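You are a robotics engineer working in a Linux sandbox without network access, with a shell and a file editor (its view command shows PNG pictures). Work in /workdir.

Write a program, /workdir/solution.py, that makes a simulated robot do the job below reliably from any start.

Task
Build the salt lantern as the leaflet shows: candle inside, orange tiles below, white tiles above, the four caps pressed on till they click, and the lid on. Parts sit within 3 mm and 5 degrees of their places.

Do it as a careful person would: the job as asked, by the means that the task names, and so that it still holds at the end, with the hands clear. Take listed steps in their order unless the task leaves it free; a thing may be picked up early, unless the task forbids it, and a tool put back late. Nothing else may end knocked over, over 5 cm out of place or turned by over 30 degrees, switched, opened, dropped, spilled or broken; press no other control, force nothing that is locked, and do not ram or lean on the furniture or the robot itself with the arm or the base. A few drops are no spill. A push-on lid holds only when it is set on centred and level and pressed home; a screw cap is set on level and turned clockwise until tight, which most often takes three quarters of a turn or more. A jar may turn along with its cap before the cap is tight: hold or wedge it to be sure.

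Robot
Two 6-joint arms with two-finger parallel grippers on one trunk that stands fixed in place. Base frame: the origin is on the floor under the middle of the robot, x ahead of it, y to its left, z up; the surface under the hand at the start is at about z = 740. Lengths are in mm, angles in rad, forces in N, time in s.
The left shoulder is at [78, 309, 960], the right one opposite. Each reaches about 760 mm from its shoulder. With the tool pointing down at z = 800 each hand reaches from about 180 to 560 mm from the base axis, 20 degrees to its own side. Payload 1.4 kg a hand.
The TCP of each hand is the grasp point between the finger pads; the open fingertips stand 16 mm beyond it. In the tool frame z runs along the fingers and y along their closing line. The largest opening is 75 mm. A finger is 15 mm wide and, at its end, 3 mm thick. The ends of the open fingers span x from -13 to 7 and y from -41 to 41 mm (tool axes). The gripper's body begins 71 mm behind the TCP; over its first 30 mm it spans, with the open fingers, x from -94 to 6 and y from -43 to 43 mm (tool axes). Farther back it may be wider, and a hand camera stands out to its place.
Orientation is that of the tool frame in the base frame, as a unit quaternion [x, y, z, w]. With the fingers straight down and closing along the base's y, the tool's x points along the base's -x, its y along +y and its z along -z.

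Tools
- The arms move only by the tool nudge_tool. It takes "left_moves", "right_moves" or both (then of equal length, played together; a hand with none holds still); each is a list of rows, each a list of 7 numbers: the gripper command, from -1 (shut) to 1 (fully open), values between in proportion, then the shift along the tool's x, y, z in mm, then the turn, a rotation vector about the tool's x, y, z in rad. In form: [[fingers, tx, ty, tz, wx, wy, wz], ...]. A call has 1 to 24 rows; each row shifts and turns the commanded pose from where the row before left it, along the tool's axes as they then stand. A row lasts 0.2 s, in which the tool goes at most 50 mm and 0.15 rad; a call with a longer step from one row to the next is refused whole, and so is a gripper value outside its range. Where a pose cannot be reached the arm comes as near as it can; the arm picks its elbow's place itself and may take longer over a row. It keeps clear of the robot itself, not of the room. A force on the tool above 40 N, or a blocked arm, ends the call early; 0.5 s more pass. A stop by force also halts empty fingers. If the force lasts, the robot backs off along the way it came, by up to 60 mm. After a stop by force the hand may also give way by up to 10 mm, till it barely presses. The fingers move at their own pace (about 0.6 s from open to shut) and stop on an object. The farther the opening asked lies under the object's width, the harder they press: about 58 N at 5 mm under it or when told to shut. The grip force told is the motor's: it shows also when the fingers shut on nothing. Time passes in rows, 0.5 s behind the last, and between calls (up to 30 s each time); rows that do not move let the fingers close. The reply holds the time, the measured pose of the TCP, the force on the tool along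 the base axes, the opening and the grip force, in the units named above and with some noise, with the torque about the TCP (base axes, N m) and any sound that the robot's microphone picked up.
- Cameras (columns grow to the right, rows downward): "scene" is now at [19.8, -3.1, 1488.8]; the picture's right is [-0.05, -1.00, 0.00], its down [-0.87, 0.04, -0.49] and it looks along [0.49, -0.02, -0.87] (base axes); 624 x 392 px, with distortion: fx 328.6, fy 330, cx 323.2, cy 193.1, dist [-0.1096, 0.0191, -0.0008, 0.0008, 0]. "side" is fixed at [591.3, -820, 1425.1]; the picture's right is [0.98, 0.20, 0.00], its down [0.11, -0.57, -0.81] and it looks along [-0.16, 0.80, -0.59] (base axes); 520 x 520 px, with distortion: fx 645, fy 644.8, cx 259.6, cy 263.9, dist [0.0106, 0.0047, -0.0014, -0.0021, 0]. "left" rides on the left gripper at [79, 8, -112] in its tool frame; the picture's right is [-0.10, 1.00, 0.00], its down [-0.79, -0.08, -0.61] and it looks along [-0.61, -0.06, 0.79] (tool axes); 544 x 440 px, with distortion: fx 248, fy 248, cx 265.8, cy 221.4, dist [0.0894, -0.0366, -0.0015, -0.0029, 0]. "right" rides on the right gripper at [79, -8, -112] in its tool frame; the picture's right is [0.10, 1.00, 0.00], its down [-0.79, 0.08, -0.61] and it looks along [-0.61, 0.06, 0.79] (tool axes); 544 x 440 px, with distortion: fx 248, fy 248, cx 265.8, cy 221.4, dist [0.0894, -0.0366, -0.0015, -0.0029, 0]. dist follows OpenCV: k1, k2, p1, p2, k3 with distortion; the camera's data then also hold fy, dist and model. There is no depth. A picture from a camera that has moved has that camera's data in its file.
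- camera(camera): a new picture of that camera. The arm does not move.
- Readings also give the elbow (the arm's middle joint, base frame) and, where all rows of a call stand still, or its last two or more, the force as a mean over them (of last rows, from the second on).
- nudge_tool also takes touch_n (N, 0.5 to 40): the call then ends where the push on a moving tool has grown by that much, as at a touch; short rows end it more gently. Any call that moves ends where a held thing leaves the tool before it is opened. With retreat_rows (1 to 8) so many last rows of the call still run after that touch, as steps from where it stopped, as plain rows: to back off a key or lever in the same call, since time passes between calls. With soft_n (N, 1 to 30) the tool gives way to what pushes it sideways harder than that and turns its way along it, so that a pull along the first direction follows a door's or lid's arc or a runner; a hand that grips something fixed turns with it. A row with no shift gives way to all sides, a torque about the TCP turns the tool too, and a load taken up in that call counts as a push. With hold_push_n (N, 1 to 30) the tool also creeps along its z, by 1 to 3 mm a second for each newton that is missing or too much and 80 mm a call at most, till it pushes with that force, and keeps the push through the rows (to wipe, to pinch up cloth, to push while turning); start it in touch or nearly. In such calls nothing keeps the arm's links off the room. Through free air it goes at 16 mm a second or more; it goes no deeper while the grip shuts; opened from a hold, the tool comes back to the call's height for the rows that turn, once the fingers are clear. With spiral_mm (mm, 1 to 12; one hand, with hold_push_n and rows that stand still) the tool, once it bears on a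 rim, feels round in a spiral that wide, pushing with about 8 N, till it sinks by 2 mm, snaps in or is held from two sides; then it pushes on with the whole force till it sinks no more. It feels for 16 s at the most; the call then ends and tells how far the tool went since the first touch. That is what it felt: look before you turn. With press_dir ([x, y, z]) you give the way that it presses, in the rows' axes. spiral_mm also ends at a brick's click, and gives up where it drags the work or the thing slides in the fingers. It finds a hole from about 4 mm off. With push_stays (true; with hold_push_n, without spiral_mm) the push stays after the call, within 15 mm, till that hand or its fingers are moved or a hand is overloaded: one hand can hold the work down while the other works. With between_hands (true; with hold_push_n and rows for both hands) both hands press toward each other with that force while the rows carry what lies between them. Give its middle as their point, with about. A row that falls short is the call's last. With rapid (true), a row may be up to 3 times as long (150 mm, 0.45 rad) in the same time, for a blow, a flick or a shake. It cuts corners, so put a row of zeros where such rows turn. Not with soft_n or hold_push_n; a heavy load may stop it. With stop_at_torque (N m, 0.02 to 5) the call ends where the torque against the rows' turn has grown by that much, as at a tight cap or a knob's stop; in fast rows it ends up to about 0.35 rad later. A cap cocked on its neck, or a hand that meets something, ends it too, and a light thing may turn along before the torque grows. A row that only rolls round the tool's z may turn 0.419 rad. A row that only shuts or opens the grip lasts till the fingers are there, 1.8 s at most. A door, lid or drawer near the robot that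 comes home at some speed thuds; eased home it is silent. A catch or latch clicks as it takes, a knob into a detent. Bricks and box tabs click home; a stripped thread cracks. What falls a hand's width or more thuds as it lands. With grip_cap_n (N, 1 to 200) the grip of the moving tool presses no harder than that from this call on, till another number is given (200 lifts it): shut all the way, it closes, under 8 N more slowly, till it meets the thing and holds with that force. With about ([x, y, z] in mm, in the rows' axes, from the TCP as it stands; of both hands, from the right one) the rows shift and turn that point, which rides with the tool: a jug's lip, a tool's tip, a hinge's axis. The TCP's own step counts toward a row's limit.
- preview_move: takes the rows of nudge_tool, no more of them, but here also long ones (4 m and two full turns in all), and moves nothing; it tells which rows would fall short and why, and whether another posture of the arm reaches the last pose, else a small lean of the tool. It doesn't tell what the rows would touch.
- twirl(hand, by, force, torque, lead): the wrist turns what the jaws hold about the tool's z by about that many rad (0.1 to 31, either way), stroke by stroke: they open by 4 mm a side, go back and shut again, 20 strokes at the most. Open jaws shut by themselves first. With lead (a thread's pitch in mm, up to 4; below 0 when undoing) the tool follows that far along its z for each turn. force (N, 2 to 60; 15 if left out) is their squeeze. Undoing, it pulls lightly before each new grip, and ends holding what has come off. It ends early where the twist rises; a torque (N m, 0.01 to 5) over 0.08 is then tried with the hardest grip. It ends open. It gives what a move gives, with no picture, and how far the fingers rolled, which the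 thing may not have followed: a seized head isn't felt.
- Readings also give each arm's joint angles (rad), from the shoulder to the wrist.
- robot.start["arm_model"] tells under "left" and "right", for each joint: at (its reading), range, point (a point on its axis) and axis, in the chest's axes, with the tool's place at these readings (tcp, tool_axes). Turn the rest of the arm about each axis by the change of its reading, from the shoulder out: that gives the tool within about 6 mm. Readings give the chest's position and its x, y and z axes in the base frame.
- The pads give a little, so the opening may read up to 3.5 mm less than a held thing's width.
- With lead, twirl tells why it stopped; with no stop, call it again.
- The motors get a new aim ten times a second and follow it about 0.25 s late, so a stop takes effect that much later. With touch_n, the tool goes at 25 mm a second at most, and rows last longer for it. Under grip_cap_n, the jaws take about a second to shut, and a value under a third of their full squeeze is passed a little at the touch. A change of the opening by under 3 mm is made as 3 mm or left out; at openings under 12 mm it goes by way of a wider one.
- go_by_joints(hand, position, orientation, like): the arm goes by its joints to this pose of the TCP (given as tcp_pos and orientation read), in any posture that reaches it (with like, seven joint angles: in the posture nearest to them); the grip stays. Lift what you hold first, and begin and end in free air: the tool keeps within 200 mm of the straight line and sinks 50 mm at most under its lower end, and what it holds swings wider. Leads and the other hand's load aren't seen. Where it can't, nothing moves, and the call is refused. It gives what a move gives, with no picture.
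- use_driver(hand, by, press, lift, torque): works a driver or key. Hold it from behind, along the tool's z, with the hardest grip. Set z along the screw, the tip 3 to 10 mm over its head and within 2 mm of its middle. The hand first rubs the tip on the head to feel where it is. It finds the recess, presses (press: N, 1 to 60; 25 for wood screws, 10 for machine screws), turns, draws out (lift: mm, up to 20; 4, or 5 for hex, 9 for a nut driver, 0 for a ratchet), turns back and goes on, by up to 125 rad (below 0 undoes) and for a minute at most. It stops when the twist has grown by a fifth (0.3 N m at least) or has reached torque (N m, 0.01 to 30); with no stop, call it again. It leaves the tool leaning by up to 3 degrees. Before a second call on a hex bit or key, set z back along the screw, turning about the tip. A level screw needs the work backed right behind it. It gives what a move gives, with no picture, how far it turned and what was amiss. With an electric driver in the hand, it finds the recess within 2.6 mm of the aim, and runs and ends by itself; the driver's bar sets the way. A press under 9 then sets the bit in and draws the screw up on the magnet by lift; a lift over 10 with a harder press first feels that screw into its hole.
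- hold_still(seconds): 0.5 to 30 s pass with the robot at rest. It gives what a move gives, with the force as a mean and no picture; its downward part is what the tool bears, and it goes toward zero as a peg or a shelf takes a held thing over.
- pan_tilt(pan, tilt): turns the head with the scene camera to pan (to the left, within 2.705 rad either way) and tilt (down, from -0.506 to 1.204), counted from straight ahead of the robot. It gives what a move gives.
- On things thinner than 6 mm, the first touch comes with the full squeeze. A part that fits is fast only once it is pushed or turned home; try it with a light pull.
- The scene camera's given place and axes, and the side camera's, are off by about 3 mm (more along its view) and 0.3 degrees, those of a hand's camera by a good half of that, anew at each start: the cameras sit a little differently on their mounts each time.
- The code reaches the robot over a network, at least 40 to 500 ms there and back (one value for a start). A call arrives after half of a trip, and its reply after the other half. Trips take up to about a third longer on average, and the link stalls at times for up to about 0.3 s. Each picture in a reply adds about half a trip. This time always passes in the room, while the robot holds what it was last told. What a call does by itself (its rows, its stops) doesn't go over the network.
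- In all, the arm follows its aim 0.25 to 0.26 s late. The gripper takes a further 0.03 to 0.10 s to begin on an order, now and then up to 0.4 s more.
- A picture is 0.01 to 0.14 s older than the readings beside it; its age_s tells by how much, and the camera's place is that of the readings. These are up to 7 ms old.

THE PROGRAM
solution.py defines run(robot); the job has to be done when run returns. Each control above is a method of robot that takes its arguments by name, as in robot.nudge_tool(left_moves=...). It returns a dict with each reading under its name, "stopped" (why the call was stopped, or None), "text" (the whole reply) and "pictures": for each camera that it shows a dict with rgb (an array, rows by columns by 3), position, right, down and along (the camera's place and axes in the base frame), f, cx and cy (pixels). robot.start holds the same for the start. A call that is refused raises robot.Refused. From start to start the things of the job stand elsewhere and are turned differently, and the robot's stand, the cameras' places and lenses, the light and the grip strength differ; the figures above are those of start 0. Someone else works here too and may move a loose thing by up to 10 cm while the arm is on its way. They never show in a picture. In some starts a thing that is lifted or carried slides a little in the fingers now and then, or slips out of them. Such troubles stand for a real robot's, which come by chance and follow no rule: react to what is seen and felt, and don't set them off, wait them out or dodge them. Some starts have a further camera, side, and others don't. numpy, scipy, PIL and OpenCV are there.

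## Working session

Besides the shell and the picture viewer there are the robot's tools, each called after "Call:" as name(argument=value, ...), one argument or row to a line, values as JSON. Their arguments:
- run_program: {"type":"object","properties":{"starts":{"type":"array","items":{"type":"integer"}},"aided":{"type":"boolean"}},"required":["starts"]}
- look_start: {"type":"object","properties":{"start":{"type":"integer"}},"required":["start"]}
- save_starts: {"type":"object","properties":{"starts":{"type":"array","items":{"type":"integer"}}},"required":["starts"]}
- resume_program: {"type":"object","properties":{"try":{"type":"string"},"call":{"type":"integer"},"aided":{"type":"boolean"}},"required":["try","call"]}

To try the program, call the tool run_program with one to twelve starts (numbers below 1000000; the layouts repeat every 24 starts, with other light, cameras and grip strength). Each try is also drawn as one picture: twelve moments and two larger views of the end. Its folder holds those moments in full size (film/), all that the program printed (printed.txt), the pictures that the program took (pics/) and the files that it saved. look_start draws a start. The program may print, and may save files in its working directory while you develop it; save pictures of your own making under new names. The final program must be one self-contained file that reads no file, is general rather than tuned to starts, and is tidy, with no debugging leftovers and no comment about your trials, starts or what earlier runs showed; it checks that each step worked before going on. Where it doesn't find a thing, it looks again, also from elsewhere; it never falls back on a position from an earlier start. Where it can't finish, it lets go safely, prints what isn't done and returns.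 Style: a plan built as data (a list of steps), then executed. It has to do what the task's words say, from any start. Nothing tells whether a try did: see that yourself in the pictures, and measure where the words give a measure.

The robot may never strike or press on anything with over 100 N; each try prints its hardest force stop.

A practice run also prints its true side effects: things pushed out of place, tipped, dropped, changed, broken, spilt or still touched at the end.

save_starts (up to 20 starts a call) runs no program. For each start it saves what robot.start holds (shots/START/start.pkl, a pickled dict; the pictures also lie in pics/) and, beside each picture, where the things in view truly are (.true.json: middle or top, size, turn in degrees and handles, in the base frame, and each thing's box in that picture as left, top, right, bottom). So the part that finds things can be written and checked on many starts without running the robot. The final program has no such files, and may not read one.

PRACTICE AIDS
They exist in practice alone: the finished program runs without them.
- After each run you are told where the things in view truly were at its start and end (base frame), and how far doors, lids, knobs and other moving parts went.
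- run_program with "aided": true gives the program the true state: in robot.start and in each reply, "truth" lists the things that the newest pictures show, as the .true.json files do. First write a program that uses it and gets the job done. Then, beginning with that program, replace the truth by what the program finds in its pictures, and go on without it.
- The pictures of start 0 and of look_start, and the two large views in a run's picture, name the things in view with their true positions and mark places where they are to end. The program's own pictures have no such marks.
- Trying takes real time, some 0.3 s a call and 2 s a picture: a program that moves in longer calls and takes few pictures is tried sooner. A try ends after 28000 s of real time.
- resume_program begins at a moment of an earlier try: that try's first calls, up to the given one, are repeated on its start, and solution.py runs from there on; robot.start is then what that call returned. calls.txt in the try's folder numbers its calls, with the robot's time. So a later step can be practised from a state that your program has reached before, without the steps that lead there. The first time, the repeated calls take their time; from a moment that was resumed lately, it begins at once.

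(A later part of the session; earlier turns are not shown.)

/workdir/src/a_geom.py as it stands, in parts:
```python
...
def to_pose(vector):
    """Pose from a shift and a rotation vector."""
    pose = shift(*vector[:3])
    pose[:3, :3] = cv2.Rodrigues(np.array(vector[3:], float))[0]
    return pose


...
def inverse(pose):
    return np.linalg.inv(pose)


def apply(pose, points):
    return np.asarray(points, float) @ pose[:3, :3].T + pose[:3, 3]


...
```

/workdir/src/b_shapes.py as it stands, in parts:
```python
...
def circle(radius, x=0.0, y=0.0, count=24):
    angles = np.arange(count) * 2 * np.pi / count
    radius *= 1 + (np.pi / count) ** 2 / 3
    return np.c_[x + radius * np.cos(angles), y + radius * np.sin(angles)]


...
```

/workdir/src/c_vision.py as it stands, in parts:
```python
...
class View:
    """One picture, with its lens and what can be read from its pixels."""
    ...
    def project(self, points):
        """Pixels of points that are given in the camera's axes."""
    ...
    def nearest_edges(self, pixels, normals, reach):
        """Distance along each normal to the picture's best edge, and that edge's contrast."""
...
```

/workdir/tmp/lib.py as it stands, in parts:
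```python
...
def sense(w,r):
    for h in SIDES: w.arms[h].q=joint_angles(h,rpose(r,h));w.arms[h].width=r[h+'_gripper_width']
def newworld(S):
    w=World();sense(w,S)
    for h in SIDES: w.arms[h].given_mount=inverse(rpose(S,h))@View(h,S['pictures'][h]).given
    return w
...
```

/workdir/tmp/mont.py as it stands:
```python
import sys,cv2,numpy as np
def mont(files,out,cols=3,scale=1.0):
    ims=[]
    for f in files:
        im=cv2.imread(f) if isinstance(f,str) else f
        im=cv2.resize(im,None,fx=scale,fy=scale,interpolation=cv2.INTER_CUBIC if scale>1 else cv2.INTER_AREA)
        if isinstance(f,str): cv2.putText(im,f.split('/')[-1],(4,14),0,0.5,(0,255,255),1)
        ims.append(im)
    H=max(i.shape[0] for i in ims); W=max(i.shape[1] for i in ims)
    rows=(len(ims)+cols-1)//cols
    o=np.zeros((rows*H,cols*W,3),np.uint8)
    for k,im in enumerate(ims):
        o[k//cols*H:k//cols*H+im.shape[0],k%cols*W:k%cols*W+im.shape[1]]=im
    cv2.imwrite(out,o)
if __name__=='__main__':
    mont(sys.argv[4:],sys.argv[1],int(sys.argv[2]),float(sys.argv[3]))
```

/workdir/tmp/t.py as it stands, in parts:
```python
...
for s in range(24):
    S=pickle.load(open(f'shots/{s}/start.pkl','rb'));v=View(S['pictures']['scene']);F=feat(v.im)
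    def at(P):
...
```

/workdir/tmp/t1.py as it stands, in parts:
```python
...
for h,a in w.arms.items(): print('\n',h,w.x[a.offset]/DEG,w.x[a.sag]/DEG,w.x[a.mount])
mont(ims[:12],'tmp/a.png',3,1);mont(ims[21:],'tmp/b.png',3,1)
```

```bash
cd /workdir && cat > tmp/t3.py <<'EOF'
from lib import *
from scipy.optimize import least_squares
from scipy.sparse import lil_matrix
G={'left':to_pose([80,9.15,-111.45,*np.array([-28.47,-31.40,91.79])*DEG]),'right':to_pose([79.45,-6.95,-112.4,*np.array([-30.57,-27.69,81.09])*DEG])}
V=[]
for s in range(24):
    S=pickle.load(open(f'shots/{s}/start.pkl','rb'))
    for j,h in enumerate(SIDES): V.append((View(h,S['pictures'][h]),h,2*s+j,S[h+'_gripper_width']))
L=pickle.load(open('runs/006_start0/log.pkl','rb'));k=0
for n,kw,r in L:
    if 'clock' in r: last=r
    if n=='camera' and k<10: h=kw['camera'];k+=1;V.append((View(h,r['pictures'][h]),h,int(h=='right'),last[h+'_gripper_width']))
for v,*_ in V: v.rgb=v.rgb;v.clear=None
# outer base, kink, outer tip, inner tip, far tip, far mid, far base
P0=np.array([(10,25,-51),(8,7,-13),(5,2.5,16),(5,0,16),(-8,0,14),(-18,.5,5),(-56,2,-51)],float)
def pts(P,wd,seg,t,sg):
    p=P[seg]+(P[seg+1]-P[seg])*t[:,None];return np.c_[p[:,0],sg*(p[:,1]+wd/2),p[:,2]]
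cnt=[14,8,2,3,4,12];seg=np.repeat(np.arange(6),cnt);t=np.concatenate([(np.arange(c)+.5)/c*(.85 if i==5 else 1) for i,c in enumerate(cnt)])
seg=np.r_[seg,seg];t=np.r_[t,t];sg=np.repeat([1,-1],len(t)//2)
x=np.r_[P0.ravel(),np.zeros(48*6)]
def proj(x,v,h,m,wd,dt=0): return v.project(apply(inverse(G[h]@to_pose(x[21+6*m:27+6*m])),pts(x[:21].reshape(7,3),wd,seg,t+dt,sg)))
for it,reach in enumerate((7,6,5,4,3,2,2,1.5)):
    D=[]
    for v,h,m,wd in V:
        uv=proj(x,v,h,m,wd);N=(proj(x,v,h,m,wd,.01)-uv)[:,::-1]*[1,-1];N/=np.linalg.norm(N,axis=1)[:,None]
        o,c=v.nearest_edges(uv,N,reach)
        if wd<30: c=c*(seg<3)
        D.append((N,(uv*N).sum(1)+o,c*(3 if wd<70 else 1)))
    def f(x): return np.concatenate([c*((proj(x,*a)*N).sum(1)-tar) for a,(N,tar,c) in zip(V,D)]+[(x[21:].reshape(-1,6)/MOUNT_ERROR*.3).ravel(),(x[:21]-P0.ravel())*.03])
    sp=lil_matrix((len(f(x)),len(x)));n=len(t)
    for i,a in enumerate(V): sp[i*n:i*n+n,:21]=1;sp[i*n:i*n+n,21+6*a[2]:27+6*a[2]]=1
    for i in range(288): sp[len(V)*n+i,21+i]=1
    sp[-21:,:21]=1
    x=least_squares(f,x,jac_sparsity=sp,loss='cauchy',f_scale=reach/4,x_scale=np.r_[np.ones(21),np.tile([1,1,1,.005,.005,.005],48)],max_nfev=15).x
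    r=f(x)[:len(V)*n];print(reach,np.median(abs(r)),np.mean(abs(r)<.5))
print(x[:21].reshape(7,3));M=x[21:].reshape(24,2,6)*[1,1,1,57.3,57.3,57.3];print(M.mean(0),M.std(0),M[0])
ims=[]
for v,h,m,wd in V[2:6]+V[-6:-2]:
    im=cv2.resize((255*(v.rgb[...,::-1]/255.)**.6).astype(np.uint8),None,fx=2,fy=2,interpolation=cv2.INTER_CUBIC)
    for u in proj(x,v,h,m,wd): cv2.circle(im,tuple(np.round(u*2+.5).astype(int).tolist()),1,(0,255,0),-1)
    ims.append(im[320:660,140:960])
mont(ims,'tmp/a.png',2,1)
EOF
time python3 tmp/t3.py
```

```text
7 0.6765562528312898 0.4077786688051323
6 0.43237008895445683 0.555934242181235
5 0.3512027217098961 0.6212910986367282
4 0.3066061975819139 0.6686046511627907
3 0.27446471410499385 0.6992782678428228
2 0.24366713260888406 0.7303528468323978
2 0.23446539230714336 0.7391740176423416
1.5 0.21426724979428968 0.7620288692862871
[[  7.81  23.96 -52.79]
 [  7.68   7.32 -12.75]
 [  6.61   2.74  16.69]
 [  5.86   0.05  16.51]
 [ -7.47   0.24  13.92]
 [-17.51   0.71   4.63]
 [-56.47   1.6  -50.84]]
[[-0.54  0.29  0.12 -0.05 -0.1   0.04]
 [-0.12 -0.28 -0.1   0.03 -0.02  0.01]] [[0.65 0.73 0.45 0.11 0.14 0.05]
 [0.52 0.6  0.5  0.1  0.1  0.04]] [[-1.22  1.62  0.42 -0.2   0.01  0.13]
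 [-0.88 -0.32 -0.57 -0.06 -0.03  0.11]]
real	0m21.644s
user	0m20.906s
sys	0m0.506s
```

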